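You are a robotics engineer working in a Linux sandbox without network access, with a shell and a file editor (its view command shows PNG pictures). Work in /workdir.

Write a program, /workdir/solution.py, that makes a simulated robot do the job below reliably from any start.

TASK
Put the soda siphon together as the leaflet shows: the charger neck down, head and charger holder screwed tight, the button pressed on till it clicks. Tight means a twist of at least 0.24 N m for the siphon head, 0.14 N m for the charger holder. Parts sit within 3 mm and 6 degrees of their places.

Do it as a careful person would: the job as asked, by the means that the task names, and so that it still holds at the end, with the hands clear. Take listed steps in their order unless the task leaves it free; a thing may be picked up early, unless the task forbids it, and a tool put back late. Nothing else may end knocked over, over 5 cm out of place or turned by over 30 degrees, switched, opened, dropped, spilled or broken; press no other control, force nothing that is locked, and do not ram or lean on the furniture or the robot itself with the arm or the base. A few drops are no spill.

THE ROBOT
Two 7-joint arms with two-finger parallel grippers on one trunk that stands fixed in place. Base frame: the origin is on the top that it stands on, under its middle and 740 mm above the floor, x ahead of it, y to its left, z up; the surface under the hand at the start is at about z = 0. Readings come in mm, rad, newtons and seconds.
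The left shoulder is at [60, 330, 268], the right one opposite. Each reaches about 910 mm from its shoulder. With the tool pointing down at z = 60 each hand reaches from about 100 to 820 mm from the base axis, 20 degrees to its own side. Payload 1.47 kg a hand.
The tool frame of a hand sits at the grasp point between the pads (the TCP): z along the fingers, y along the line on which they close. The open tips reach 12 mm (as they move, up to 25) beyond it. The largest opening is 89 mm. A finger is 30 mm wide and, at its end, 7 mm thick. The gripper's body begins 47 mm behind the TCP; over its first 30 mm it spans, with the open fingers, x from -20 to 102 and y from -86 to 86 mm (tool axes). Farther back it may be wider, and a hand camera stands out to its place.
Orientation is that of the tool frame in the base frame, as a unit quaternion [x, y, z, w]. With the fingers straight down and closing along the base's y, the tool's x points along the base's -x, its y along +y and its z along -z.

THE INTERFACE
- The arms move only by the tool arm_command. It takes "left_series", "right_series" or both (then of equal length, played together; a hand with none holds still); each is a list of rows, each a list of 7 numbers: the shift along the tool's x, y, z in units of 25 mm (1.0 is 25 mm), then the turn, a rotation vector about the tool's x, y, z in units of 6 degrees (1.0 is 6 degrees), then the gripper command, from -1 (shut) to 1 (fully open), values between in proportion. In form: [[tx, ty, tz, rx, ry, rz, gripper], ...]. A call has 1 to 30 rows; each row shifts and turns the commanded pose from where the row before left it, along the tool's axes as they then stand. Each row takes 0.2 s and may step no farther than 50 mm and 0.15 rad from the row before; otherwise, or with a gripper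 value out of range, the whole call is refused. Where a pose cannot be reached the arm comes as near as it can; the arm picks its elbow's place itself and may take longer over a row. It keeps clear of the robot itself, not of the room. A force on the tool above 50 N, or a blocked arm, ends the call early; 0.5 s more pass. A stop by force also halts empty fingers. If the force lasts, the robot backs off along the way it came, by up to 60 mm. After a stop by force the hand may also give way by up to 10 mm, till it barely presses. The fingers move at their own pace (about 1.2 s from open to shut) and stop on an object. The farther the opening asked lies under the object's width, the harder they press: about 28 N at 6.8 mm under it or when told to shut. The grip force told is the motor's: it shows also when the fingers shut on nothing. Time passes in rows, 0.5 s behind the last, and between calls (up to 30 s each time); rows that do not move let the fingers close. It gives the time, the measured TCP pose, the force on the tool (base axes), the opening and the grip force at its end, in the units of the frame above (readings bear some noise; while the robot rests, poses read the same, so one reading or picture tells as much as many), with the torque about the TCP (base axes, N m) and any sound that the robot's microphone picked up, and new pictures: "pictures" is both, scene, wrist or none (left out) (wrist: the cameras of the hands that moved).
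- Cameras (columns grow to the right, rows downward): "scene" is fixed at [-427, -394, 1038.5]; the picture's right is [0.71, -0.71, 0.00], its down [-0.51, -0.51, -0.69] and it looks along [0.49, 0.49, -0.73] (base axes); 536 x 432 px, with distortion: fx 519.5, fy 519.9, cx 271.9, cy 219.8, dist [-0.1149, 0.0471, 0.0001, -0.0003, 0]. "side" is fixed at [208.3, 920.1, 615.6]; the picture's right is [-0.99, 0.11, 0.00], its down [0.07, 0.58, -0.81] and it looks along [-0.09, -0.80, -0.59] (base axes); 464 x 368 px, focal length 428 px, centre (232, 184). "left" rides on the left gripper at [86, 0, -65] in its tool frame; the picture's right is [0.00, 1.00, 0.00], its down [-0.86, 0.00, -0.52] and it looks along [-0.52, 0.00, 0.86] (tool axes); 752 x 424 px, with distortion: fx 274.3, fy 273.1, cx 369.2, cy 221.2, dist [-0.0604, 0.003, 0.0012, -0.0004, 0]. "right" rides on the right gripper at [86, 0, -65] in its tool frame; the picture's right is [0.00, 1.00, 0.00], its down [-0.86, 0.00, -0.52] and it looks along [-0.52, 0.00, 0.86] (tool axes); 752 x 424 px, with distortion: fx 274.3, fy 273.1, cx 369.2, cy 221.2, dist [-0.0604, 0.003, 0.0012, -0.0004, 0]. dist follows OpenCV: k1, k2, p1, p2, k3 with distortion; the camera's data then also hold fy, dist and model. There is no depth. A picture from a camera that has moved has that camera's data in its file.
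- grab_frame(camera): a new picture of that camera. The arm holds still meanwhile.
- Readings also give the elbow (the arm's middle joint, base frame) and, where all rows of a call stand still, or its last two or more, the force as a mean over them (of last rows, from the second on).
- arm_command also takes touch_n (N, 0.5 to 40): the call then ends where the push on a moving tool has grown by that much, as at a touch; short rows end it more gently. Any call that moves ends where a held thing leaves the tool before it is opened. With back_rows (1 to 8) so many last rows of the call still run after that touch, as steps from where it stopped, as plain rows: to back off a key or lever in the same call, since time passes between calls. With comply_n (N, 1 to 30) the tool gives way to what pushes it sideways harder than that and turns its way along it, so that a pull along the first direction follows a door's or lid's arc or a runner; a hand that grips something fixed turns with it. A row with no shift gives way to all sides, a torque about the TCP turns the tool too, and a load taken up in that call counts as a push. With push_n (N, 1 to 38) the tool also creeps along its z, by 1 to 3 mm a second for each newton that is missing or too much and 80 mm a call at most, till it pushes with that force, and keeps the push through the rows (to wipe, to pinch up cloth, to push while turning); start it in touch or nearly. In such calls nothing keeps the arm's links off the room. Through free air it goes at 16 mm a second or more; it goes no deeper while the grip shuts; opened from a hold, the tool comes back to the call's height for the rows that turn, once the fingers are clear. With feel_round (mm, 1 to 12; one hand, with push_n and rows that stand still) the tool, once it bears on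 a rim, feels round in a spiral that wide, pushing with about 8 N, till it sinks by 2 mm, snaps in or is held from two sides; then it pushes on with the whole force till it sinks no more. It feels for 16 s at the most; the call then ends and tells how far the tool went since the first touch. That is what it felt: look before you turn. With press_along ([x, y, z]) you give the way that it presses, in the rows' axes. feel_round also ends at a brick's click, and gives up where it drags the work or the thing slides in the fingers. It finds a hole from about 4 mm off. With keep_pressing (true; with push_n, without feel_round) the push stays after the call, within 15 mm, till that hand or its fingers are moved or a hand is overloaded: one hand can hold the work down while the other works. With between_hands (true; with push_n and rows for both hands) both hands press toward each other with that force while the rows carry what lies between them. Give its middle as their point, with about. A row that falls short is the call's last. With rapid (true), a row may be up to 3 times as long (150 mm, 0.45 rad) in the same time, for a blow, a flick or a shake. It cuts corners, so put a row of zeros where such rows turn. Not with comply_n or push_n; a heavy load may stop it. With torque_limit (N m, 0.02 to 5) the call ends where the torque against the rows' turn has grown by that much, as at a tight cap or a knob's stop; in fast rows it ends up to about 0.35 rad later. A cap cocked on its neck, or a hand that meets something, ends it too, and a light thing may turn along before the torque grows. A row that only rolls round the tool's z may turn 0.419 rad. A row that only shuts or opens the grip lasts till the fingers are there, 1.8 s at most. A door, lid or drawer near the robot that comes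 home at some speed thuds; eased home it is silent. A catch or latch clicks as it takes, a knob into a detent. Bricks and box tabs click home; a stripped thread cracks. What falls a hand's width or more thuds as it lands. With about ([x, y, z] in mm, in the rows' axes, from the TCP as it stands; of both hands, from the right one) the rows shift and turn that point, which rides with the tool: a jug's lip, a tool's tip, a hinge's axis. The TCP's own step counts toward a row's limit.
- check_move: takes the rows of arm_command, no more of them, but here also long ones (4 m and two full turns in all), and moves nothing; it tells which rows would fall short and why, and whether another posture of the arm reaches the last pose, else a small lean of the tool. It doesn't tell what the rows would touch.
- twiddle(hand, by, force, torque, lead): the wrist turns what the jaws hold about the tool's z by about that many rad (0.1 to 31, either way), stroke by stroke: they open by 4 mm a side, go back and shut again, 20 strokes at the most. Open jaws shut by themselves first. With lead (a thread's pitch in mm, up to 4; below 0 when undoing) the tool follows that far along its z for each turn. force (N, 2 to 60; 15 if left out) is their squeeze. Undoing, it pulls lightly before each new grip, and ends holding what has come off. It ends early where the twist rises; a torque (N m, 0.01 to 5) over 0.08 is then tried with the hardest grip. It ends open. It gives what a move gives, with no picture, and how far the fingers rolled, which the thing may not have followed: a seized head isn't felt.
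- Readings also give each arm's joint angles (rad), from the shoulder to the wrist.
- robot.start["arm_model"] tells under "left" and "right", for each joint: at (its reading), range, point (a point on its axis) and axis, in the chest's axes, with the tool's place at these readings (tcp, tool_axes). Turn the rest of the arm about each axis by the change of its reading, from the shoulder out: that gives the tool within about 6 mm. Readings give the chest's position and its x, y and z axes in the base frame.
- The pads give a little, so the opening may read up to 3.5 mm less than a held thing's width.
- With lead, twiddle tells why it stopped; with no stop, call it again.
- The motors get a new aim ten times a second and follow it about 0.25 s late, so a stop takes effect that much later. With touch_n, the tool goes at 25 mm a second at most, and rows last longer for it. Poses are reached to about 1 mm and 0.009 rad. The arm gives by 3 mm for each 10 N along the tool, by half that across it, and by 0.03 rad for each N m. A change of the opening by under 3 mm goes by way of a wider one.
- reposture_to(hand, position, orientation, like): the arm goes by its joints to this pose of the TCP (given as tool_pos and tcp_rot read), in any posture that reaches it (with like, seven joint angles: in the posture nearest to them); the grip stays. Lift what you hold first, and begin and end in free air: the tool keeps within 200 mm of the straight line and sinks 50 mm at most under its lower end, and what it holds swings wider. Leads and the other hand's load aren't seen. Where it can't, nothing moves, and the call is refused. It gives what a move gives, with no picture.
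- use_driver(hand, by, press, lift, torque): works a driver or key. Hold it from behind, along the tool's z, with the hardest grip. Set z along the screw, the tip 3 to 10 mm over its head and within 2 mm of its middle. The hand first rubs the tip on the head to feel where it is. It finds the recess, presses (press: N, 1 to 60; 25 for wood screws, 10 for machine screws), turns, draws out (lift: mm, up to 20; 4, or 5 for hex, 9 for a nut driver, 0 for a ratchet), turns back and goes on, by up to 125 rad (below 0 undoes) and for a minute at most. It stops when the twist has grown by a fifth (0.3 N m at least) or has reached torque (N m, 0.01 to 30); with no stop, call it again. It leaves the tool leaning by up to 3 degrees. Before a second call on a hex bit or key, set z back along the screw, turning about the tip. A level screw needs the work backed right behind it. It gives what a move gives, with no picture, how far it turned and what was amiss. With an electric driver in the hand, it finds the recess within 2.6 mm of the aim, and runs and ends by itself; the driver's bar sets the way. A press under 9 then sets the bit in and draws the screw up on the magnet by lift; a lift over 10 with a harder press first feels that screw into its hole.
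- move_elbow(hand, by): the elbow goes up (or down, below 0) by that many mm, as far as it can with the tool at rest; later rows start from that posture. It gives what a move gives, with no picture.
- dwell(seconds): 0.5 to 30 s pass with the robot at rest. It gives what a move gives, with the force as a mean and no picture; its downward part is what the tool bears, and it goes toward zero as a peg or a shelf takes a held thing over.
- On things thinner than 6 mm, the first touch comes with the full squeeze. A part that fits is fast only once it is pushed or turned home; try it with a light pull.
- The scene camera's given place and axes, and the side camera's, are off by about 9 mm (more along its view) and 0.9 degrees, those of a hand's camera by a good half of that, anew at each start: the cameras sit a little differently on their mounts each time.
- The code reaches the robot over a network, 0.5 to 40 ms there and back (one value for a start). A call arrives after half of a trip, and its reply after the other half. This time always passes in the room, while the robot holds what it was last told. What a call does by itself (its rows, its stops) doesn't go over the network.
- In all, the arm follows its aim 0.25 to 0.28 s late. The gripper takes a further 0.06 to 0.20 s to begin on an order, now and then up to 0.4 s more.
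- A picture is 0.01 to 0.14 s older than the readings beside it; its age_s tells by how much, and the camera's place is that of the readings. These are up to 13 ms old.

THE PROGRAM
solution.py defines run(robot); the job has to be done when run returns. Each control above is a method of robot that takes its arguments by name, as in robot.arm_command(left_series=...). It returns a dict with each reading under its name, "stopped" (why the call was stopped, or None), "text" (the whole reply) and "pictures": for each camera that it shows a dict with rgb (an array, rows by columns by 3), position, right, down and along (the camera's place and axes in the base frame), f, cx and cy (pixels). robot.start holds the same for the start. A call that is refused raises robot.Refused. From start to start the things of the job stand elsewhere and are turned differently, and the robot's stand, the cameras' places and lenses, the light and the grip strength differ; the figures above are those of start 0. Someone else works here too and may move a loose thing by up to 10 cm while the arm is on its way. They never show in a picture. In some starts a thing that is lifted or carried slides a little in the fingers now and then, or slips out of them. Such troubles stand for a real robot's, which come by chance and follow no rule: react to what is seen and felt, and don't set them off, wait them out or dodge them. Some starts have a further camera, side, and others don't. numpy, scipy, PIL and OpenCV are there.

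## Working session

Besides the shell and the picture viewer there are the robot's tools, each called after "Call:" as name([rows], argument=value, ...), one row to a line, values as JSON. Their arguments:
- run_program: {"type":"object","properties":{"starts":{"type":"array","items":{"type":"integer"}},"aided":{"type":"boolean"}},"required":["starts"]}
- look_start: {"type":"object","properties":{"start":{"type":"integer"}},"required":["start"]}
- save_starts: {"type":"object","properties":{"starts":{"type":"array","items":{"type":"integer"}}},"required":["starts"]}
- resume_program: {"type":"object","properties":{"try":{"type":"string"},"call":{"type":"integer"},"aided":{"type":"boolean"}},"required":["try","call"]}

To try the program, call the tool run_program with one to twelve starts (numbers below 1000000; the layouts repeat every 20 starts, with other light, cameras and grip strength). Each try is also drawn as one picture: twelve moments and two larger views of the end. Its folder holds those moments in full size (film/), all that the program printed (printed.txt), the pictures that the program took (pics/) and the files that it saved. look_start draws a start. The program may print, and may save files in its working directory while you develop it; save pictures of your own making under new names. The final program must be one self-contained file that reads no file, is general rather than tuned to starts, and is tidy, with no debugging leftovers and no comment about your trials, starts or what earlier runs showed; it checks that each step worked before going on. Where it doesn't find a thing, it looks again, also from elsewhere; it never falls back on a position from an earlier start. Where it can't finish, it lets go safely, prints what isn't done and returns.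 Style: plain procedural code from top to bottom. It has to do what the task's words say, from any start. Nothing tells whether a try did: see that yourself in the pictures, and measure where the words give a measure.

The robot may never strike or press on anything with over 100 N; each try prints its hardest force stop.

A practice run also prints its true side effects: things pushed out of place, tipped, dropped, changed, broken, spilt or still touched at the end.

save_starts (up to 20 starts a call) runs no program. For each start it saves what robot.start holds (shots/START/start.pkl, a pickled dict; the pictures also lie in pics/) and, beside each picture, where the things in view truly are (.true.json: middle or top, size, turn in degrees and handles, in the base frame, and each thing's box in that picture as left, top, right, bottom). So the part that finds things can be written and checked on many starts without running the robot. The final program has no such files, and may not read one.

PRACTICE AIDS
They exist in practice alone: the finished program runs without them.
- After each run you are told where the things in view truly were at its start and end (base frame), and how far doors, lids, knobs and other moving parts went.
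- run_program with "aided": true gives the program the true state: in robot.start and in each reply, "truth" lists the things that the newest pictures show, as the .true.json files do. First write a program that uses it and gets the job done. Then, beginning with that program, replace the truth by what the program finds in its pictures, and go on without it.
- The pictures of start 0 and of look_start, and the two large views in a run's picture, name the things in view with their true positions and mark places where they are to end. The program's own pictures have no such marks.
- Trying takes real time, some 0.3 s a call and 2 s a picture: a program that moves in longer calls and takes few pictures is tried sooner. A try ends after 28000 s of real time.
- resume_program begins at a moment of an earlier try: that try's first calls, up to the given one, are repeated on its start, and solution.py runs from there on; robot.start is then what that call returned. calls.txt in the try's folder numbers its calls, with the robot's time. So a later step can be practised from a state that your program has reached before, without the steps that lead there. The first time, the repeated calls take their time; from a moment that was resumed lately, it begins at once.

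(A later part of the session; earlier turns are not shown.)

```bash
cd /workdir; ls; ls dev; wc -l dev/p*.py; cat dev/mk.sh; cat dev/p1_arm.py
```

```text
dev
pics
runs
shots
solution.py
start0
v
base0.py
devlog.py
kin0.py
loadrun.py
mk.sh
mock.py
off.py
p1_arm.py
p2_camera.py
p3_table.py
p4_shapes.py
p5_fit.py
p6_find.py
p7_survey.py
tabs.pkl
viz.py
x_collect.py
x_common.py
x_exp1.py
x_exp2.py
x_exp3.py
x_probe.py
x_run.py
  481 dev/p1_arm.py
  173 dev/p2_camera.py
   45 dev/p3_table.py
  127 dev/p4_shapes.py
  117 dev/p5_fit.py
  145 dev/p6_find.py
   43 dev/p7_survey.py
 1131 total
#!/bin/sh
# usage: mk.sh file...   (dev build: all parts + devlog + extras)
cd /workdir/dev && cat p[0-9]*.py devlog.py "$@" > ../solution.py
"""Assemble the soda siphon: level tube, riser tube, gasket, head, button, charger, charger holder.

Units are mm, rad and newtons, in the base frame unless a name says otherwise.
"""
import math

import cv2
import numpy as np
from scipy import ndimage
from scipy.optimize import least_squares
from scipy.sparse.csgraph import dijkstra
from scipy.spatial import cKDTree
from scipy.spatial.transform import Rotation

HANDS = ('left', 'right')
UP = np.array([0.0, 0.0, 1.0])

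state = {}   # the robot, its newest readings, what each hand holds, the hand cameras' mounts
world = {}   # name of a thing -> its pose, as last seen or set down


class Trouble(Exception):
    """A step did not work."""


# ---------------------------------------------------------------- small geometry

def unit(v):
    return v / np.linalg.norm(v, axis=-1, keepdims=True)


def turn_by(vector):
    return Rotation.from_rotvec(vector).as_matrix()


def turn_of(rot):
    return Rotation.from_matrix(rot).as_rotvec()


def heading(angle):
    return np.array([math.cos(angle), math.sin(angle), 0.0])


def tool_down(yaw, lean=0.0):
    """The tool pointing down, its camera looking toward yaw, its fingers leaning toward yaw."""
    return turn_by(UP * yaw) @ turn_by([0.0, -lean, 0.0]) @ np.diag([-1.0, 1.0, -1.0])


def standing(x, y, z=0.0, yaw=0.0):
    """The pose of an upright thing: the middle of its foot, and its axes."""
    return np.array([x, y, z], float), turn_by(UP * yaw)


def compose(outer, inner):
    return outer[0] + outer[1] @ inner[0], outer[1] @ inner[1]


def invert(pose):
    return -pose[1].T @ pose[0], pose[1].T


def shifted(pose, by):
    return pose[0] + np.asarray(by, float), pose[1]


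# ---------------------------------------------------------------- kinematics

JOINT_POINTS = np.array([[0, 0, 0], [0, 0, 0], [0, 0, 293], [52.5, 0, 293],
                         [-25, 0, 635.5], [-25, 0, 635.5], [-101, 0, 732.5]])
TCP_AT_ZERO = np.array([-101, 0, 882.3])
TOOL_AT_ZERO = np.diag([-1.0, -1.0, 1.0])
JOINT_LOW = np.array([-3.054, -2.024, -3.054, -0.052, -3.054, -1.658, -3.054])
JOINT_HIGH = np.array([3.054, 2.059, 3.054, 3.159, 3.054, 3.106, 3.054])
MIRROR = {'left': -1.0, 'right': 1.0}
WIDEST = 88.7


def shoulder(hand):
    return np.array([60.0, -330.0 * MIRROR[hand], 268.0])


def link_frames(hand, joints):
    """Turn and shift of each link from its place at zero angles, for many postures at once."""
    count = len(joints)
    rot, shift = np.tile(np.eye(3), (count, 1, 1)), np.tile(shoulder(hand), (count, 1))
    rots, shifts = [], []
    for i in range(7):
        angle = joints[:, i] * (MIRROR[hand] if i % 2 == 0 else 1.0)
        a, b = (0, 1) if i % 2 == 0 else (2, 0)
        turn = np.tile(np.eye(3), (count, 1, 1))
        turn[:, a, a] = turn[:, b, b] = np.cos(angle)
        turn[:, b, a], turn[:, a, b] = np.sin(angle), -np.sin(angle)
        pivot = shift + rot @ JOINT_POINTS[i]
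        rot = rot @ turn
        shift = pivot - rot @ JOINT_POINTS[i]
        rots.append(rot)
        shifts.append(shift)
    return np.stack(rots, 1), np.stack(shifts, 1)


def tool_poses(hand, joints):
    rots, shifts = link_frames(hand, joints)
    return shifts[:, 6] + rots[:, 6] @ TCP_AT_ZERO, rots[:, 6] @ TOOL_AT_ZERO


def solve_joints(hand, places, rots, seeds, rounds=22):
    """Postures near the seeds that reach the poses, and which of them do."""
    joints = np.array(seeds, float)
    for _ in range(rounds):
        link_rots, shifts = link_frames(hand, joints)
        tcp = shifts[:, 6] + link_rots[:, 6] @ TCP_AT_ZERO
        left_over = rots @ (link_rots[:, 6] @ TOOL_AT_ZERO).transpose(0, 2, 1)
        miss = np.hstack([(places - tcp) / 300, turn_of(left_over)])
        axes = np.stack([link_rots[:, i, :, 1] if i % 2 else link_rots[:, i, :, 2] * MIRROR[hand]
                         for i in range(7)], 1)
        pivots = shifts + np.einsum('nijk,ik->nij', link_rots, JOINT_POINTS)
        slope = np.concatenate([np.cross(axes, tcp[:, None] - pivots) / 300, axes], 2)
        normal = slope.transpose(0, 2, 1) @ slope + 1e-3 * np.eye(6)
        step = (slope @ np.linalg.solve(normal, miss[..., None]))[..., 0]
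        step /= np.maximum(1, np.abs(step).max(1, keepdims=True) / 0.4)
        joints = np.clip(joints + step, JOINT_LOW + 0.04, JOINT_HIGH - 0.04)
    return joints, np.linalg.norm(miss, axis=1) < 3e-3


def seed_joints(hand, places, rots, swing):
    """Elbow-up postures that face the poses, the elbow swung aside by an angle."""
    wrists = places - 220 * rots[:, :, 2] - shoulder(hand)
    joints = np.tile([0.0, -0.3, 0.0, 2.1, 0.0, 1.3, 0.0], (len(places), 1))
    joints[:, 0] = MIRROR[hand] * np.arctan2(wrists[:, 1], wrists[:, 0]) + swing
    joints[:, 2] = -swing
    rest = tool_poses(hand, joints)[1].transpose(0, 2, 1) @ rots
    joints[:, 6] = MIRROR[hand] * np.arctan2(rest[:, 1, 0] - rest[:, 0, 1], rest[:, 0, 0] + rest[:, 1, 1])
    return np.clip(joints, JOINT_LOW + 0.04, JOINT_HIGH - 0.04)


# ---------------------------------------------------------------- the robot's and the things' bulk

# link, x, y, z, radius: the right arm at zero angles; the left one is its mirror image
ARM_BALLS = np.array([
    [0, 0, 0, -60, 50], [0, 0, 0, 0, 54], [0, 0, 40, 0, 52],
    [1, 0, 85, 0, 52], [1, 0, 85, 60, 52], [1, 0, 70, 115, 50], [1, 0, 15, 130, 50],
    [2, 0, 0, 190, 50], [2, 25, 0, 245, 50], [2, 52, 0, 293, 52],
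    [3, 52, -50, 293, 50], [3, 52, -95, 293, 48], [3, 10, -100, 350, 45], [3, -25, -90, 405, 48],
    [3, -25, -20, 415, 50], [3, -25, 0, 465, 48],
    [4, -25, 0, 510, 46], [4, -25, -50, 555, 36], [4, -25, -80, 600, 38], [4, -25, -65, 636, 44],
    [5, -25, -5, 636, 48], [5, -65, 0, 630, 48], [5, -101, 0, 615, 46], [5, -98, 0, 670, 46]])

# foot, axis, height, radius: the mast between the arms, and the arms' bases
FIXED_CYLINDERS = [
    ([0, 0, 0], UP, 85, 50), ([-85, 0, 82], UP, 38, 38), ([-25, 0, 82], UP, 32, 40), ([42, 0, 82], UP, 32, 44),
    ([0, 0, 105], unit(np.array([-160.0, 0, 595])), 620, 24), ([-160, 0, 700], UP, 200, 26),
    ([-110, 0, 800], UP, 180, 95)]
for side in (330, -330):
    FIXED_CYLINDERS += [([60, side, 0], UP, 215, 49), ([60, side, 0], UP, 14, 66), ([-8, side, 0], UP, 65, 30)]
FIXED_BALLS = np.array([[*(np.array(foot) + axis * z), radius * 1.08] for foot, axis, height, radius in FIXED_CYLINDERS if height > 60
                        for z in np.linspace(min(0.7 * radius, height / 2), height - 0.4 * radius, 2 + int(2 * height / radius))])

# foot, height, radius of the upright cylinders that enclose each part
BULK = {
    'bottle': [((0, 0, 0), 122, 30), ((0, 0, 122), 18, 19)],
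    'level tube': [((0, 0, 0), 41, 16)],
    'riser tube': [((0, 0, 0), 120, 6), ((0, 0, 120), 16, 13)],
    'gasket': [((0, 0, 0), 8, 15.5)],
    'head': [((0, 0, 0), 48, 25.5), ((0, 0, 48), 22, 13.5), ((42, 0, 24), 22, 12), ((42, 0, 46), 9, 5), ((61, 0, 26), 13, 8), ((74, 0, 13), 22, 9)],
    'button': [((0, 0, 0), 15, 9.5)],
    'charger': [((0, 0, 0), 64, 9)],
    'holder': [((0, 0, 0), 72, 18)],
    'rack': [((0, 0, 0), 75, 10)],
}
TABLE_SIZE = (850.0, 1300.0)
RACK_SIZE = (220.0, 70.0, 40.0)
LEAFLET_SIZE = (420.0, 193.0, 265.0)


def tip_reach(width):
    """How far the finger tips reach beyond the TCP at an opening; they swing on an arc."""
    return math.sqrt(55.0 ** 2 - (35.5 - (WIDEST - width) / 2) ** 2) - 30.0


def hand_balls(width):
    """x, y, z, radius in the tool frame, from the wrist to the finger tips."""
    half, tip = width / 2, tip_reach(width)
    balls = [[0, 0, -175, 43], [0, 0, -140, 43], [0, 46, -165, 14], [0, -46, -165, 14], [-40, 0, -100, 29],
             [96, 0, -80, 25], [62, 0, -108, 12], [0, 0, -70, 24]]
    for s in (-1, 1):
        balls += [[0, s * 18, -108, 35], [0, s * 29, -70, 25], [0, s * (43 + 0.37 * width), -40 - 0.31 * width, 13],
                  [0, s * (32 + 0.42 * width), -31 - 0.25 * width, 14], [0, s * (half + 12), tip - 46, 15]]
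        balls += [[x, s * (half + 6.5), tip - back, 6.5] for x in (-8.5, 0, 8.5) for back in (32, 23, 14)]
        balls += [[x, s * (half + 3.5), tip - 3.5, 3.5] for x in (-11.5, -4, 4, 11.5)]
    return np.array(balls, float)


def load_balls(name, grip):
    """Balls round a held part; grip is its pose in the tool frame."""
    balls = []
    for foot, height, radius in BULK[name]:
        inset = min(height / 2, 0.7 * radius)
        for z in np.linspace(inset, height - inset, 1 + int(height / max(radius, 8))):
            balls.append([*(grip[0] + grip[1] @ (np.array(foot) + UP * z)), radius])
    return np.array(balls)


def robot_balls(hand, joints, in_tool):
    rots, shifts = link_frames(hand, joints)
    links = ARM_BALLS[:, 0].astype(int)
    arm = np.einsum('nkij,kj->nki', rots[:, links], ARM_BALLS[:, 1:4] * [1, MIRROR[hand], 1]) + shifts[:, links]
    on_last_link = in_tool[:, :3] @ TOOL_AT_ZERO.T + TCP_AT_ZERO
    tool = on_last_link @ rots[:, 6].transpose(0, 2, 1) + shifts[:, 6, None]
    return np.concatenate([arm, tool], 1), np.concatenate([ARM_BALLS[:, 4], in_tool[:, 3]])


def cylinder_distance(points, foot, axis, height, radius):
    offset = points - np.asarray(foot, float)
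    along = offset @ axis
    out = np.sqrt(np.maximum(np.einsum('...i,...i', offset, offset) - along ** 2, 0)) - radius
    over = np.abs(along - height / 2) - height / 2
    return np.hypot(np.maximum(out, 0), np.maximum(over, 0)) + np.minimum(np.maximum(out, over), 0)


def box_distance(local, size):
    out = np.abs(local - UP * size[2] / 2) - np.array(size) / 2
    return np.linalg.norm(np.maximum(out, 0), axis=-1) + np.minimum(out.max(-1), 0)


def thing_distance(points, name, pose):
    local = (points - pose[0]) @ pose[1]
    if name == 'leaflet':
        _, depth, height = LEAFLET_SIZE
        before_face = (local[..., 2] * depth - (local[..., 1] + depth / 2) * height) / math.hypot(depth, height)
        return np.maximum(box_distance(local, LEAFLET_SIZE), before_face) - 8
    distance = np.min([cylinder_distance(local, foot, UP, height, radius) for foot, height, radius in BULK[name]], 0)
    return np.minimum(distance, box_distance(local, RACK_SIZE) - 2) if name == 'rack' else distance


def room_distance(points, skip=()):
    """Distance of points from the things on the table and from the robot's fixed parts."""
    distance = np.min([cylinder_distance(points, *cylinder) for cylinder in FIXED_CYLINDERS], 0)
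    for name, pose in world.items():
        if name not in skip:
            distance = np.minimum(distance, thing_distance(points, name, pose))
    return distance


def wall_distance(points):
    """The wall runs along the table's far edge."""
    centre, axes = state['table']
    return TABLE_SIZE[0] / 2 - 10 - (points - centre) @ axes[:, 0]


def on_table(points, margin):
    centre, axes = state['table']
    return (np.abs((points - centre) @ axes)[..., :2] < np.array(TABLE_SIZE) / 2 - margin).all(-1)


def ball_gaps(centres, radii, other_centres, other_radii):
    squares = (np.einsum('nki,nki->nk', centres, centres)[:, :, None] - 2 * centres @ other_centres.transpose(0, 2, 1)
               + np.einsum('nki,nki->nk', other_centres, other_centres)[:, None])
    return (np.sqrt(np.maximum(squares, 0)) - radii[:, None] - other_radii).min((1, 2))


def clearance(hand, joints, width, load=None, skip=(), table=True, beside=None):
    """The least gap that each posture leaves to the room, the other arm and the arm itself.

    Without table, the fingers and the load may come down to the table top.
    Beside is the other arm's posture, if not its present one."""
    if len(joints) > 200:
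        return np.concatenate([clearance(hand, joints[i:i + 200], width, load, skip, table, beside)
                               for i in range(0, len(joints), 200)])
    in_tool = hand_balls(width) if load is None else np.vstack([hand_balls(width), load_balls(*load)])
    centres, radii = robot_balls(hand, joints, in_tool)
    wrist, flange = 16, len(ARM_BALLS)
    gap = (room_distance(centres[:, 7:], skip) - radii[7:]).min(1)
    heights = centres[:, 7:, 2] - radii[7:] - state['keep above']
    gap = np.minimum(gap, heights[:, :None if table else flange + 1].min(1))
    gap = np.minimum(gap, (wall_distance(centres) - radii).min(1))
    gap = np.minimum(gap, np.hypot(*(centres[:, 20, :2] - shoulder(hand)[:2]).T) - 40)
    gap = np.minimum(gap, ball_gaps(centres[:, wrist:], radii[wrist:], centres[:, :7], radii[:7]) - 4)
    gap = np.minimum(gap, ball_gaps(centres[:, flange + 4:], radii[flange + 4:], centres[:, 7:17], radii[7:17]))
    other = other_hand(hand)
    others, other_radii = robot_balls(other, (joints_of(other) if beside is None else beside)[None], hand_balls(WIDEST))
    return np.minimum(gap, ball_gaps(centres, radii, others, other_radii) - 6)


# ---------------------------------------------------------------- readings and plain moves

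def other_hand(hand):
    return 'right' if hand == 'left' else 'left'


def joints_of(hand):
    return np.array(state['now'][hand + '_joint angles'], float)


def tool_of(hand):
    now = state['now']
    return np.array(now[hand + '_tool_pos'], float), Rotation.from_quat(now[hand + '_tcp_rot']).as_matrix()


def opening_of(hand):
    return state['now'][hand + '_opening']


def grip_value(width):
    return float(np.clip(2 * width / WIDEST - 1, -1, 1))


def rows_to(hand, goal, stride, twist=0.12):
    """Rows that lead the tool straight from where it stands to a pose."""
    place, rot = tool_of(hand)
    way, turn = goal[0] - place, turn_of(rot.T @ goal[1])
    count = max(1, math.ceil(np.linalg.norm(way) / stride), math.ceil(np.linalg.norm(turn) / twist))
    rows = []
    for _ in range(count):
        step = np.concatenate([rot.T @ way / count / 25, np.degrees(turn) / count / 6])
        rows.append([*map(float, step), grip_value(state['width'][hand])])
        rot = rot @ turn_by(turn / count)
    return rows


def play(hand, rows, **options):
    """Run rows; returns why they were stopped, or None."""
    for first in range(0, len(rows), 30):
        state['now'] = state['robot'].arm_command(**{hand + '_series': rows[first:first + 30]}, **options)
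        log_call(hand, options)  #DEV
        if state['now']['stopped']:
            return state['now']['stopped']
    return None


def slide(hand, goal, stride=20.0, **options):
    return play(hand, rows_to(hand, goal, stride), **options)


def still_rows(hand, count):
    return [[0.0] * 6 + [grip_value(state['width'][hand])] for _ in range(count)]


def set_fingers(hand, width):
    state['width'][hand] = width
    play(hand, still_rows(hand, 1))


def in_reach(hand, goal):
    reply = state['robot'].check_move(**{hand + '_series': rows_to(hand, goal, 20.0)[:30]})
    return 'fall short' not in reply['text']


# ---------------------------------------------------------------- planned moves

# joints 2 to 6 of an arm that is drawn up, loosely and tightly
FOLDS = [(-0.45, 0.0, 1.95, 0.0, 1.65), (-0.9, 0.0, 2.2, 0.0, 1.8)]


def raised(hand, joints, fold):
    """A posture high over the table that faces the same way."""
    wrist = robot_balls(hand, joints[None], np.zeros((0, 4)))[0][0, 20] - shoulder(hand)
    return np.array([MIRROR[hand] * math.atan2(wrist[1], wrist[0]), *fold, joints[6]])


def passing_postures(hand, start, goal, count):
    """Postures, by chance, that a route may pass: near its ends, and high up between them."""
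    dice = state['dice']
    overs = np.array([[raised(hand, end, fold) for end in (start, goal)] for fold in FOLDS])
    ends = overs[0] + dice.uniform(-0.2, 1.2, (count, 1, 1)) * (overs[1] - overs[0])
    share = dice.uniform(-1, 2, (count, 1))
    postures = (ends[:, 0] + np.clip(share, 0, 1) * (ends[:, 1] - ends[:, 0])
                + np.maximum(-share, 0) * (start - ends[:, 0]) + np.maximum(share - 1, 0) * (goal - ends[:, 1]))
    postures += dice.normal(size=(count, 7)) * dice.uniform(0, 1, (count, 1)) * [0.4, 0.3, 0.4, 0.3, 0.3, 0.3, 0.9]
    return np.clip(np.vstack([*overs, postures]), JOINT_LOW + 0.1, JOINT_HIGH - 0.1)


def find_route(hand, goal, width, load):
    """Postures to pass on the way to a goal posture, or None."""
    ends = np.array([joints_of(hand), goal])
    end_places, end_gaps = tool_poses(hand, ends)[0], clearance(hand, ends, width, load)

    def clear(postures):
        """A route keeps 22 mm clear, but near its ends it need be no clearer than they are."""
        far = np.linalg.norm(tool_poses(hand, postures)[0][:, None] - end_places, axis=2)
        return clearance(hand, postures, width, load) >= np.minimum((end_gaps - 1.5 + 0.12 * far).min(1), 22)

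    def leg_clear(a, b):
        line = np.linspace(a, b, 2 + int(np.abs((b - a) * [1, 1, 1, 1, 0.7, 0.7, 0.35]).max() / 0.04))
        return clear(line[2::5]).all() and clear(line).all() if len(line) > 12 else clear(line).all()

    if end_gaps[1] < 1:
        return None
    if leg_clear(*ends):
        return [goal]
    passes = np.vstack([passing_postures(hand, *ends, 250), *state['trail'][hand][-16:]])
    nodes = np.vstack([ends, passes[clear(passes)]])
    costs = np.linalg.norm((nodes[:, None] - nodes) * [1, 1.3, 1, 1, 0.7, 0.7, 0.4], axis=2)
    costs = 0.4 + costs + 0.25 * costs ** 2
    costs[0, 1], passed = np.inf, set()
    for _ in range(150):
        before = dijkstra(costs, indices=0, return_predecessors=True)[1]
        if before[1] < 0:
            break
        path = [1]
        while path[0] != 0:
            path.insert(0, before[path[0]])
        for a, b in zip(path, path[1:]):
            if (a, b) not in passed and not leg_clear(nodes[a], nodes[b]):
                costs[a, b] = costs[b, a] = np.inf
                costs[:, b] *= 1.1 if b != 1 else 1.0
                costs[a, :] *= 1.1 if a != 0 else 1.0
                break
            passed.add((a, b))
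        else:
            return list(nodes[path[1:]])
    return None


def travel(hand, goal):
    """Go by the joints to a posture; returns whether the arm got there."""
    route = find_route(hand, goal, opening_of(hand), state['load'][hand])
    if route is None:
        log('no route', hand, goal)  #DEV
        return False
    last = joints_of(hand)
    for corner in route:
        state['trail'][hand].append(last)
        legs = 1 + int(max(np.abs(corner - last)[:6].max() / 1.0, abs(corner[6] - last[6]) / 2.6))
        for joints in np.linspace(last, corner, legs + 1)[1:]:
            places, rots = tool_poses(hand, joints[None])
            try:
                state['now'] = state['robot'].reposture_to(
                    hand=hand, position=places[0].tolist(),
                    orientation=Rotation.from_matrix(rots[0]).as_quat().tolist(), like=joints.tolist())
            except state['robot'].Refused as refusal:
                log('refused', hand, places[0], joints, refusal)  #DEV
                return False
            log_call(hand, 'reposture', joints)  #DEV
            if state['now']['stopped']:
                return False
        last = corner
    return True


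def park_postures(hand):
    """Drawn-up postures that keep off the wall, those turned farthest to the arm's own side first."""
    roll = float(np.clip(joints_of(hand)[6], -2.0, 2.0))
    postures = np.array([[bearing, *fold, roll] for bearing in np.arange(-1.1, 1.0, 0.25) for fold in FOLDS])
    centres, radii = robot_balls(hand, postures * [1, 1, 1, 1, 1, 1, 0], np.array([[0, 0, -80, 125.0]]))
    return postures[(wall_distance(centres) - radii).min(1) > 25]


def park(hand, postures=None):
    for goal in park_postures(hand)[:6] if postures is None else postures:
        if np.abs(joints_of(hand) - goal)[:6].max() < 0.05 or travel(hand, goal):
            return True
    return False


def rate_approaches(hand, stages, width, load=None, skip=(), beside=None, swings=(0.0, -0.9, 0.9)):
    """Rate straight approaches. stages[i] lists the tool poses of approach i, from its start to its end.

    Returns (rating, i, postures at the stages), best first, for those that are in reach and clear."""
    places = np.array([[pose[0] for pose in poses] for poses in stages] * len(swings))
    rots = np.array([[pose[1] for pose in poses] for poses in stages] * len(swings))
    index = np.tile(np.arange(len(stages)), len(swings))
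    postures = np.zeros((len(index), places.shape[1], 7))
    postures[:, -1] = seed_joints(hand, places[:, -1], rots[:, -1], np.repeat(swings, len(stages)))
    gap = np.full(len(index), 30.0)
    alive = np.flatnonzero(np.linalg.norm(places[:, -1] - shoulder(hand), axis=1) < 950)
    for k in reversed(range(places.shape[1])):
        if not len(alive):
            return []
        last_stage = k == places.shape[1] - 1
        seeds = postures[alive, k if last_stage else k + 1]
        postures[alive, k], reached = solve_joints(hand, places[alive, k], rots[alive, k], seeds, 22 if last_stage else 6)
        alive = alive[reached]
        if len(alive):
            gaps = clearance(hand, postures[alive, k], width, load, skip if k else (), False, beside)
            gap[alive] = np.minimum(gap[alive], gaps)
            alive = alive[gap[alive] > 2]
    margin = np.minimum(postures - JOINT_LOW, JOINT_HIGH - postures).min((1, 2))
    stretched = np.maximum(0.7 - postures[:, :, 3].min(1), 0)
    rating = (np.minimum(gap, 22) + 40 * np.minimum(margin, 0.35) - 30 * stretched
              - 2.5 * np.abs(postures[:, -1, 2]) - 2.5 * np.abs(postures[:, -1, 4]))
    return [(rating[i], index[i], postures[i]) for i in alive[np.argsort(-rating[alive])]]
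```

```bash
cd /workdir; cat dev/p2_camera.py dev/p3_table.py dev/p4_shapes.py
```

```text
# ---------------------------------------------------------------- cameras

def make_view(name, picture):
    """A picture with its camera's data. The true place of a camera is its told one times its mount."""
    told = (np.array(picture['position'], float),
            Rotation.from_matrix(np.array([picture['right'], picture['down'], picture['along']]).T).as_matrix())
    lens = np.array([[picture['f'], 0, picture['cx']], [0, picture.get('fy', picture['f']), picture['cy']], [0, 0, 1]])
    view = {'name': name, 'rgb': np.asarray(picture['rgb'], np.uint8), 'told': told, 'lens': lens,
            'dist': np.array(picture.get('dist', np.zeros(5)), float), 'size': np.shape(picture['rgb'])[:2],
            'joints': {hand: joints_of(hand) for hand in HANDS}, 'openings': {hand: opening_of(hand) for hand in HANDS}}
    if name in HANDS:
        view['tool'] = tool_of(name)
        state.setdefault(name + ' view', view)
    return view


def planned_view(hand, joints, tool):
    """What the hand's camera would be from another posture."""
    known = state[hand + ' view']
    view = {key: known[key] for key in ('name', 'lens', 'dist', 'size')}
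    view.update(tool=tool, told=compose(tool, compose(invert(known['tool']), known['told'])),
                joints={hand: joints, other_hand(hand): joints_of(other_hand(hand))},
                openings={hand: opening_of(hand) for hand in HANDS})
    return view


def take_view(name):
    reply = state['robot'].grab_frame(camera=name)
    view = make_view(name, reply['pictures'][name])
    keep_view(view, reply)  #DEV
    return view


def camera_of(view):
    mount = state['mount'].get(view['name'])
    return view['told'] if mount is None else compose(view['told'], mount)


def project(view, points):
    """Pixels of points, and which of them lie in the picture."""
    place, rot = camera_of(view)
    local = (points - place) @ rot
    depth = np.maximum(local[..., 2], 1e-3)
    x, y = np.clip(local[..., 0] / depth, -3, 3), np.clip(local[..., 1] / depth, -3, 3)
    k1, k2, p1, p2, k3 = view['dist']
    r2 = x * x + y * y
    swell = 1 + r2 * (k1 + r2 * (k2 + r2 * k3))
    lens = view['lens']
    u = lens[0, 0] * (x * swell + 2 * p1 * x * y + p2 * (r2 + 2 * x * x)) + lens[0, 2]
    v = lens[1, 1] * (y * swell + p1 * (r2 + 2 * y * y) + 2 * p2 * x * y) + lens[1, 2]
    rows, columns = view['size']
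    inside = (local[..., 2] > 5) & (r2 < 3.5) & (u > 1) & (u < columns - 2) & (v > 1) & (v < rows - 2)
    return np.stack([u, v], -1), inside


def lens_rays(view, pixels):
    """Directions of pixels in the camera's own axes."""
    flat = cv2.undistortPointsIter(np.array(pixels, float).reshape(-1, 1, 2), view['lens'], view['dist'], None, None,
                                   (cv2.TERM_CRITERIA_COUNT, 20, 0)).reshape(-1, 2)
    return unit(np.column_stack([flat, np.ones(len(flat))]))


def on_level(view, pixels, height):
    """Where the pixels' rays meet a level plane."""
    place, rot = camera_of(view)
    rays = lens_rays(view, pixels) @ rot.T
    return place + rays * ((height - place[2]) / np.minimum(rays[:, 2], -1e-3))[:, None]


def sample(image, pixels):
    """Values of an image between its pixels."""
    flat = pixels.reshape(-1, 2).astype(np.float32)
    grid = np.pad(flat, ((0, -len(flat) % 1024), (0, 0))).reshape(-1, 1024, 2)
    values = cv2.remap(image, grid, None, cv2.INTER_LINEAR, borderMode=cv2.BORDER_REPLICATE)
    return values.reshape(-1, *image.shape[2:])[:len(flat)].reshape(*pixels.shape[:-1], *image.shape[2:])


def robot_depth(view, rays, fingers=True):
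    """How far rays from a camera go till they meet the robot, with or without the fingers of the camera's own hand."""
    if 'balls' not in view:
        view['balls'] = [FIXED_BALLS]
        for hand in HANDS:
            centres, radii = robot_balls(hand, view['joints'][hand][None], hand_balls(view['openings'][hand]))
            view['balls'].append(np.column_stack([centres[0], radii])[:16 if hand == view['name'] else None])
    balls = np.vstack(view['balls'])
    if fingers and view['name'] in HANDS:
        own = hand_balls(view['openings'][view['name']])[8:]
        own = own[own[:, 2] > -65] + [0, 0, 0, 2.0 if view['name'] in state['mount'] else 6.0]
        balls = np.vstack([balls, np.column_stack([view['tool'][0] + own[:, :3] @ view['tool'][1].T, own[:, 3]])])
    offsets = (balls[:, :3] - camera_of(view)[0]).astype(np.float32)
    grazing = np.sqrt(np.maximum((offsets ** 2).sum(1) - balls[:, 3] ** 2, 1)).astype(np.float32)
    along = rays.astype(np.float32) @ offsets.T
    return np.where(along > grazing, along, np.float32(1e4)).min(-1)


def depth_map(view, solids=()):
    """How far each pixel sees before the robot, or one of these solids, is in the way."""
    rows, columns = view['size']
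    place, rot = camera_of(view)
    grid = np.mgrid[1:rows:4, 1:columns:4][::-1].transpose(1, 2, 0)
    rays = lens_rays(view, grid.reshape(-1, 2)) @ rot.T
    depth = np.min([robot_depth(view, rays)] + [cast_on(solid, place, rays)[0] for solid in solids], 0)
    return cv2.resize(depth.reshape(grid.shape[:2]).astype(np.float32), (columns, rows), interpolation=cv2.INTER_NEAREST)


# ---------------------------------------------------------------- finding how the hand cameras really sit

def features_of(view):
    if 'features' not in view:
        grey = cv2.cvtColor(view['rgb'], cv2.COLOR_RGB2GRAY)
        finder = cv2.SIFT_create(1500, contrastThreshold=0.02, enable_precise_upscale=True)
        spots, marks = finder.detectAndCompute(grey, (depth_map(view) > 2000).astype(np.uint8))
        if len(spots) < 2:
            view['features'] = np.zeros((0, 3)), None
        else:
            view['features'] = lens_rays(view, [spot.pt for spot in spots]), np.sqrt(marks / marks.sum(1, keepdims=True))
    return view['features']


def matched_rays(views):
    """Pairs of rays to the same spot: for each, the indices of both views and both rays."""
    pairs = []
    for i, first in enumerate(views):
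        for j, second in enumerate(views[:i]):
            (rays_a, marks_a), (rays_b, marks_b) = features_of(first), features_of(second)
            if marks_a is None or marks_b is None or np.linalg.norm(first['told'][0] - second['told'][0]) < 40:
                continue
            unlike = np.sqrt(np.maximum(2 - 2 * marks_a @ marks_b.T, 0))
            best, ranked = unlike.argmin(1), np.partition(unlike, 1, axis=1)
            good = (ranked[:, 0] < 0.8 * ranked[:, 1]) & (unlike.argmin(0)[best] == np.arange(len(best)))
            pairs += [[i, j, *rays_a[k], *rays_b[best[k]]] for k in np.flatnonzero(good)]
    return np.array(pairs).reshape(-1, 8)


def meet_rays(views, pairs):
    """Where paired rays come nearest, by how many pixels they miss, and whether they cross well."""
    cameras = [camera_of(view) for view in views]
    places, rots = np.array([c[0] for c in cameras]), np.array([c[1] for c in cameras])
    i, j = pairs[:, 0].astype(int), pairs[:, 1].astype(int)
    a, b = np.einsum('nij,nj->ni', rots[i], pairs[:, 2:5]), np.einsum('nij,nj->ni', rots[j], pairs[:, 5:8])
    base, normal = places[j] - places[i], np.cross(a, b)
    sine = np.linalg.norm(normal, axis=1) + 1e-9
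    far_a = (np.cross(base, b) * normal).sum(1) / sine ** 2
    far_b = (np.cross(base, a) * normal).sum(1) / sine ** 2
    miss = 274 * (base * normal).sum(1) / sine / np.hypot(far_a, far_b)
    sound = (np.minimum(far_a, far_b) > 60) & (np.maximum(far_a, far_b) < 2000) & (sine > 0.06)
    return (places[i] + a * far_a[:, None] + places[j] + b * far_b[:, None]) / 2, miss, sound


def calibrate(views):
    """Fit both hand cameras' mounts so that rays to the same spots meet. Returns those spots."""
    pairs = matched_rays(views)
    doubt = np.tile([6.0] * 3 + [0.012] * 3, 2)

    def misses(values, chosen):
        for hand, six in zip(HANDS, (values * doubt).reshape(2, 6)):
            state['mount'][hand] = six[:3], turn_by(six[3:])
        return np.concatenate([meet_rays(views, chosen)[1], 0.3 * values])

    values = np.zeros(12)
    for gate, scale in ((20, 4.0), (6, 1.0), (2, 0.4), (1.2, 0.3)):
        misses(values, pairs)
        _, miss, sound = meet_rays(views, pairs)
        chosen = pairs[sound & (np.abs(miss) < gate)]
        fit = least_squares(misses, values, args=(chosen,), loss='cauchy', f_scale=scale)
        values = fit.x
    misses(values, chosen)
    spread = 0.35 * np.sqrt(np.diag(np.linalg.inv(fit.jac.T @ fit.jac))) * doubt
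    state['mount doubt'] = dict(zip(HANDS, spread.reshape(2, 6)[:, :3].max(1)))
    log('calibration', len(pairs), len(chosen), 'median miss', np.median(np.abs(fit.fun)), values * doubt * np.tile([1] * 3 + [57.3] * 3, 2), spread * np.tile([1] * 3 + [57.3] * 3, 2))  #DEV
    return meet_rays(views, chosen)[0]


# ---------------------------------------------------------------- the table and the wall behind it

def table_edgels(view):
    """Bits of edge where the table's yellow ends: their places on its level, outward directions and weights."""
    logs = cv2.GaussianBlur(np.log(view['rgb'].astype(np.float32) + 12), (0, 0), 1.5)
    yellow = logs @ np.array([0.5, 0.5, -1.0], np.float32)
    slope = np.stack([cv2.Scharr(yellow, -1, 1, 0), cv2.Scharr(yellow, -1, 0, 1)], -1) / 32
    ridge = cv2.Canny(*[(slope[..., i] * 20000).astype(np.int16) for i in (0, 1)], 100, 200, L2gradient=True) > 0
    pixels = np.argwhere(ridge & (depth_map(view) > 3000))[:, ::-1].astype(float)
    strength = np.linalg.norm(sample(slope, pixels), axis=1)
    inward = unit(sample(cv2.GaussianBlur(slope, (0, 0), 1.5), pixels))
    inside = sample(logs, pixels + 4 * inward)
    red, yellow = inside[:, 0] - inside[:, 1], inside[:, 1] - inside[:, 2]
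    like = (inside.mean(1) > 4.2) & (red > -0.07) & (red < 0.22) & (yellow > 0.08) & (yellow < 0.55)
    places = on_level(view, pixels, 0.0)
    along = on_level(view, pixels + inward @ [[0, -1], [1, 0]], 0.0) - places
    weights = like * np.minimum(strength / 0.02, 1) * np.minimum(np.linalg.norm(along, axis=1), 5)
    keep = (weights > 0) & (np.linalg.norm(places, axis=1) < 1350)
    return np.column_stack([places[:, :2], np.arctan2(along[:, 1], along[:, 0]) + math.pi / 2, weights])[keep]


def find_table(views):
    """Fit the table's rectangle to its edges in the pictures; the wall runs along the far edge."""
    edgels = np.vstack([table_edgels(view) for view in views])
    spots = np.column_stack([edgels[:, :2], 100 * np.cos(edgels[:, 2]), 100 * np.sin(edgels[:, 2])])
    crowds = np.array([edgels[near, 3].sum() for near in cKDTree(spots).query_ball_point(spots, 30)])
    edgels[:, 3] /= np.maximum(crowds / 40, 1)
    state['edgels'] = edgels  #DEV
    bins = np.arange(-1400.0, 1401, 5)
    best = -np.inf
    for yaw in np.radians(np.arange(-65, 65.1, 0.5)):
        score, centre = 0.0, np.zeros(3)
        for angle, size in zip((yaw, yaw + math.pi / 2), TABLE_SIZE):
            agree = np.cos(edgels[:, 2] - angle)
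            out = edgels[:, :2] @ heading(angle)[:2] - np.sign(agree) * size / 2
            votes = np.histogram(out, bins, weights=edgels[:, 3] * np.exp((np.abs(agree) - 1) / 0.01))[0]
            votes = ndimage.gaussian_filter1d(votes, 2.0) - ndimage.gaussian_filter1d(votes, 12.0)
            for stands_on_it in (shoulder('left'), shoulder('right'), 480 * heading(yaw)):
                votes[np.abs(bins[1:] - stands_on_it @ heading(angle)) > size / 2 - 20] = -np.inf
            score, centre = score + votes.max(), centre + heading(angle) * (bins[votes.argmax()] + 2.5)
        if score > best:
            best, state['table'] = score, (centre, turn_by(UP * yaw))
    state['table score'] = best  #DEV


# ---------------------------------------------------------------- what the things look like

PAINTS = {'table': (185, 175, 135), 'red': (200, 60, 45), 'dark red': (95, 28, 18), 'yellow': (225, 185, 45),
          'gold': (150, 105, 25), 'teal': (35, 110, 95), 'dark teal': (8, 35, 32), 'black': (40, 40, 42),
          'wood': (180, 120, 65), 'white': (225, 225, 222), 'cream': (190, 185, 165), 'grey': (175, 175, 175),
          'hole': (85, 82, 75), 'chrome': (140, 138, 125)}
PAINT_NAMES = list(PAINTS)


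def turned(*outline, foot=(0, 0, 0), axis=UP):
    """A turned solid. Its outline lists radius, height and the paint up to the next corner."""
    corners = np.array([corner[:2] for corner in outline], float)
    for i in range(1, len(corners)):
        if abs(corners[i, 1] - corners[i - 1, 1]) < 0.02:
            corners[i, 1] += 0.03
    axes = Rotation.align_vectors([axis], [UP])[0].as_matrix()
    return {'pose': (np.array(foot, float), axes), 'corners': corners,
            'paints': np.array([PAINT_NAMES.index(corner[2]) for corner in outline[:-1]])}


def rod(start, end, radius, paint):
    way = np.subtract(end, start, dtype=float)
    length = np.linalg.norm(way)
    return turned((0, 0, paint), (radius, 0, paint), (radius, length, paint), (0, length), foot=start, axis=way / length)


def block(middle, size, paint, axes=np.eye(3)):
    return {'pose': (np.array(middle, float), axes), 'half': np.array(size) / 2, 'paint': PAINT_NAMES.index(paint)}


LEAFLET_SLOPE = math.atan2(LEAFLET_SIZE[2], LEAFLET_SIZE[1])
SHAPES = {
    'bottle': [turned((0, 0, 'black'), (29, 0, 'black'), (30.3, 2, 'black'), (30.3, 9, 'teal'), (30, 100, 'teal'),
                      (29.5, 105, 'teal'), (28, 111, 'teal'), (25, 116, 'teal'), (20, 122, 'teal'), (17, 126, 'teal'),
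                      (17.3, 136, 'teal'), (16.2, 140, 'teal'), (13, 140, 'dark teal'), (13, 20, 'dark teal'), (0, 20))],
    'level tube': [turned((8.3, 0, 'cream'), (11, 0, 'cream'), (12, 2, 'cream'), (12, 32, 'cream'), (16.5, 32, 'cream'),
                          (16.5, 41, 'white'), (8.3, 41, 'hole'), (8.3, 0))],
    'riser tube': [turned((0, 0, 'grey'), (4, 0, 'grey'), (4, 120, 'grey'), (12.7, 120, 'grey'), (12.7, 123, 'grey'),
                          (6, 123, 'grey'), (6, 134, 'grey'), (5, 136, 'grey'), (2, 136, 'hole'), (2, 100, 'hole'), (0, 100))],
    'gasket': [turned((7, 0, 'red'), (16, 0, 'red'), (16, 8, 'red'), (7, 8, 'dark red'), (7, 0))],
    'head': [turned((0, 22, 'black'), (18, 22, 'black'), (18, 0, 'black'), (25.5, 0, 'black'), (25.5, 39, 'black'),
                    (23.8, 45, 'black'), (22.5, 46, 'black'), (13, 46, 'chrome'), (13, 63, 'chrome'), (12, 70, 'chrome'),
                    (10.5, 70, 'hole'), (10.5, 46, 'hole'), (0, 46)),
             rod((42, 0, 24), (42, 0, 46), 11.5, 'black'), rod((20, 0, 33), (42, 0, 33), 9, 'black'),
             rod((42, 0, 46), (42, 0, 55), 4, 'chrome'),
             rod((50, 0, 33), (70, 0, 31), 4, 'chrome'), rod((69, 0, 32), (79, 0, 14), 4, 'chrome')],
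    'button': [turned((0, 9, 'yellow'), (4.5, 9, 'yellow'), (4.5, 0, 'yellow'), (9.4, 0, 'yellow'), (9.4, 13, 'yellow'),
                      (8, 15, 'yellow'), (0, 15))],
    'charger': [turned((0, 0, 'gold'), (4, 0, 'gold'), (4, 7, 'gold'), (5.2, 9.5, 'gold'), (8.8, 16, 'gold'), (8.8, 56, 'gold'),
                       (7.6, 60, 'gold'), (4.5, 63.3, 'gold'), (0, 64.3))],
    'holder': [turned((0, 66, 'hole'), (13.5, 66, 'hole'), (13.5, 0, 'chrome'), (18, 0, 'chrome'), (18.2, 35, 'black'),
                      (18.2, 60, 'chrome'), (18, 65, 'chrome'), (16.5, 70, 'chrome'), (14, 72, 'chrome'), (0, 72))],
    'rack': [block((0, 0, 20), RACK_SIZE, 'wood'), rod((0, 0, 40), (0, 0, 75), 7.5, 'chrome')],
    'leaflet': [block((0, 0, LEAFLET_SIZE[2] / 2), (LEAFLET_SIZE[0], math.hypot(*LEAFLET_SIZE[1:]), 2), 'white',
                      turn_by([LEAFLET_SLOPE, 0, 0]))],
}
HEIGHT = {name: max(foot[2] + height for foot, height, _ in bulk) for name, bulk in BULK.items()} | {'leaflet': LEAFLET_SIZE[2]}
SPAN = {name: height / 2 + 15 for name, height in HEIGHT.items()} | {'head': 85, 'rack': 120, 'leaflet': 270}


def solids_of(name, pose):
    return [dict(solid, pose=compose(pose, solid['pose'])) for solid in SHAPES[name]]


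def finger_solids(view):
    width = view['openings'][view['name']]
    pads = [block((0, side * (width / 2 + 6), tip_reach(width) - 28), (30, 12, 56), 'black') for side in (-1, 1)]
    return [dict(pad, pose=compose(view['tool'], pad['pose'])) for pad in pads]


def cast_on(solid, origin, rays):
    """How far rays go till they meet a solid, and the paint and the normal there."""
    place, rot = solid['pose']
    start, ways = (origin - place) @ rot, rays @ rot
    if 'half' in solid:
        ways = np.where(np.abs(ways) < 1e-9, 1e-9, ways)
        enter, leave = [(side * np.sign(ways) * solid['half'] - start) / ways for side in (-1, 1)]
        far = np.where((enter.max(1) < leave.min(1)) & (enter.max(1) > 0), enter.max(1), np.inf)
        return far, np.full(len(rays), solid['paint']), -np.sign(ways) * np.eye(3)[enter.argmax(1)] @ rot.T
    (radii, heights), (widening, rise) = solid['corners'][:-1].T, np.diff(solid['corners'], axis=0).T
    at_start, growth = radii + (start[2] - heights) * widening / rise, ways[:, 2:] * widening / rise
    a = (ways[:, :2] ** 2).sum(1, keepdims=True) - growth ** 2
    b = (ways[:, :2] @ start[:2])[:, None] - at_start * growth
    square = b * b - a * (start[:2] @ start[:2] - at_start ** 2)
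    fars = (-b - np.sign(rise) * np.sqrt(np.maximum(square, 0))) / np.where(a == 0, 1e-12, a)
    share = (start[2] + fars * ways[:, 2:] - heights) / rise
    fars[(square < 0) | (share < 0) | (share > 1) | (fars < 0)] = np.inf
    piece, far = fars.argmin(1), fars.min(1)
    outward = unit((start + np.minimum(far, 1e4)[:, None] * ways) * [1, 1, 0] + 1e-9)
    return far, solid['paints'][piece], unit(outward * rise[piece, None] - UP * widening[piece, None]) @ rot.T


def cast(solids, origin, rays):
    """What rays meet first: one of the solids, or the table."""
    hits = [(-origin[2] / np.minimum(rays[:, 2], -1e-3), np.zeros(len(rays), int), np.tile(UP, (len(rays), 1)))]
    hits += [cast_on(solid, origin, rays) for solid in solids]
    first = np.argmin([hit[0] for hit in hits], 0), np.arange(len(rays))
    return [np.array(values)[first] for values in zip(*hits)]


def edges_of(solid, origin, spacing):
    """Spots where a solid may show an edge to a camera, and the edge's direction at each."""
    place, rot = solid['pose']
    spots, directions, lines = [], [], []
    if 'half' in solid:
        for along, a, b in np.ndindex(3, 2, 2):
            lines.append([np.roll([end, 2 * a - 1, 2 * b - 1], along) * solid['half'] for end in (-1, 1)])
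    else:
        eye, corners = (origin - place) @ rot, solid['corners']
        for radius, height in corners[corners[:, 0] > 0]:
            count = max(int(2 * math.pi * radius / spacing), 6)
            angles = (np.arange(count) + 0.5) * 2 * math.pi / count + math.atan2(eye[1], eye[0])
            ring = np.column_stack([np.cos(angles), np.sin(angles), np.zeros(count)])
            spots.append(radius * ring + UP * height)
            directions.append(np.cross(UP, ring))
        for (r0, z0), (r1, z1) in zip(corners, corners[1:]):
            cosine = (r0 + (eye[2] - z0) * (r1 - r0) / (z1 - z0)) / (math.hypot(*eye[:2]) + 1e-9)
            for side in (-1, 1) if z1 > z0 and abs(cosine) < 1 else ():
                out = heading(math.atan2(eye[1], eye[0]) + side * math.acos(cosine))
                lines.append([r0 * out + UP * z0, r1 * out + UP * z1])
    for start, end in lines:
        count = round(np.linalg.norm(np.cross(end - start, unit(start - (origin - place) @ rot))) / spacing)
        spots.append(start + np.outer((np.arange(count) + 0.5) / max(count, 1), end - start))
        directions.append(np.tile(unit(end - start), (count, 1)))
    return np.vstack(spots) @ rot.T + place, np.vstack(directions) @ rot.T
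```

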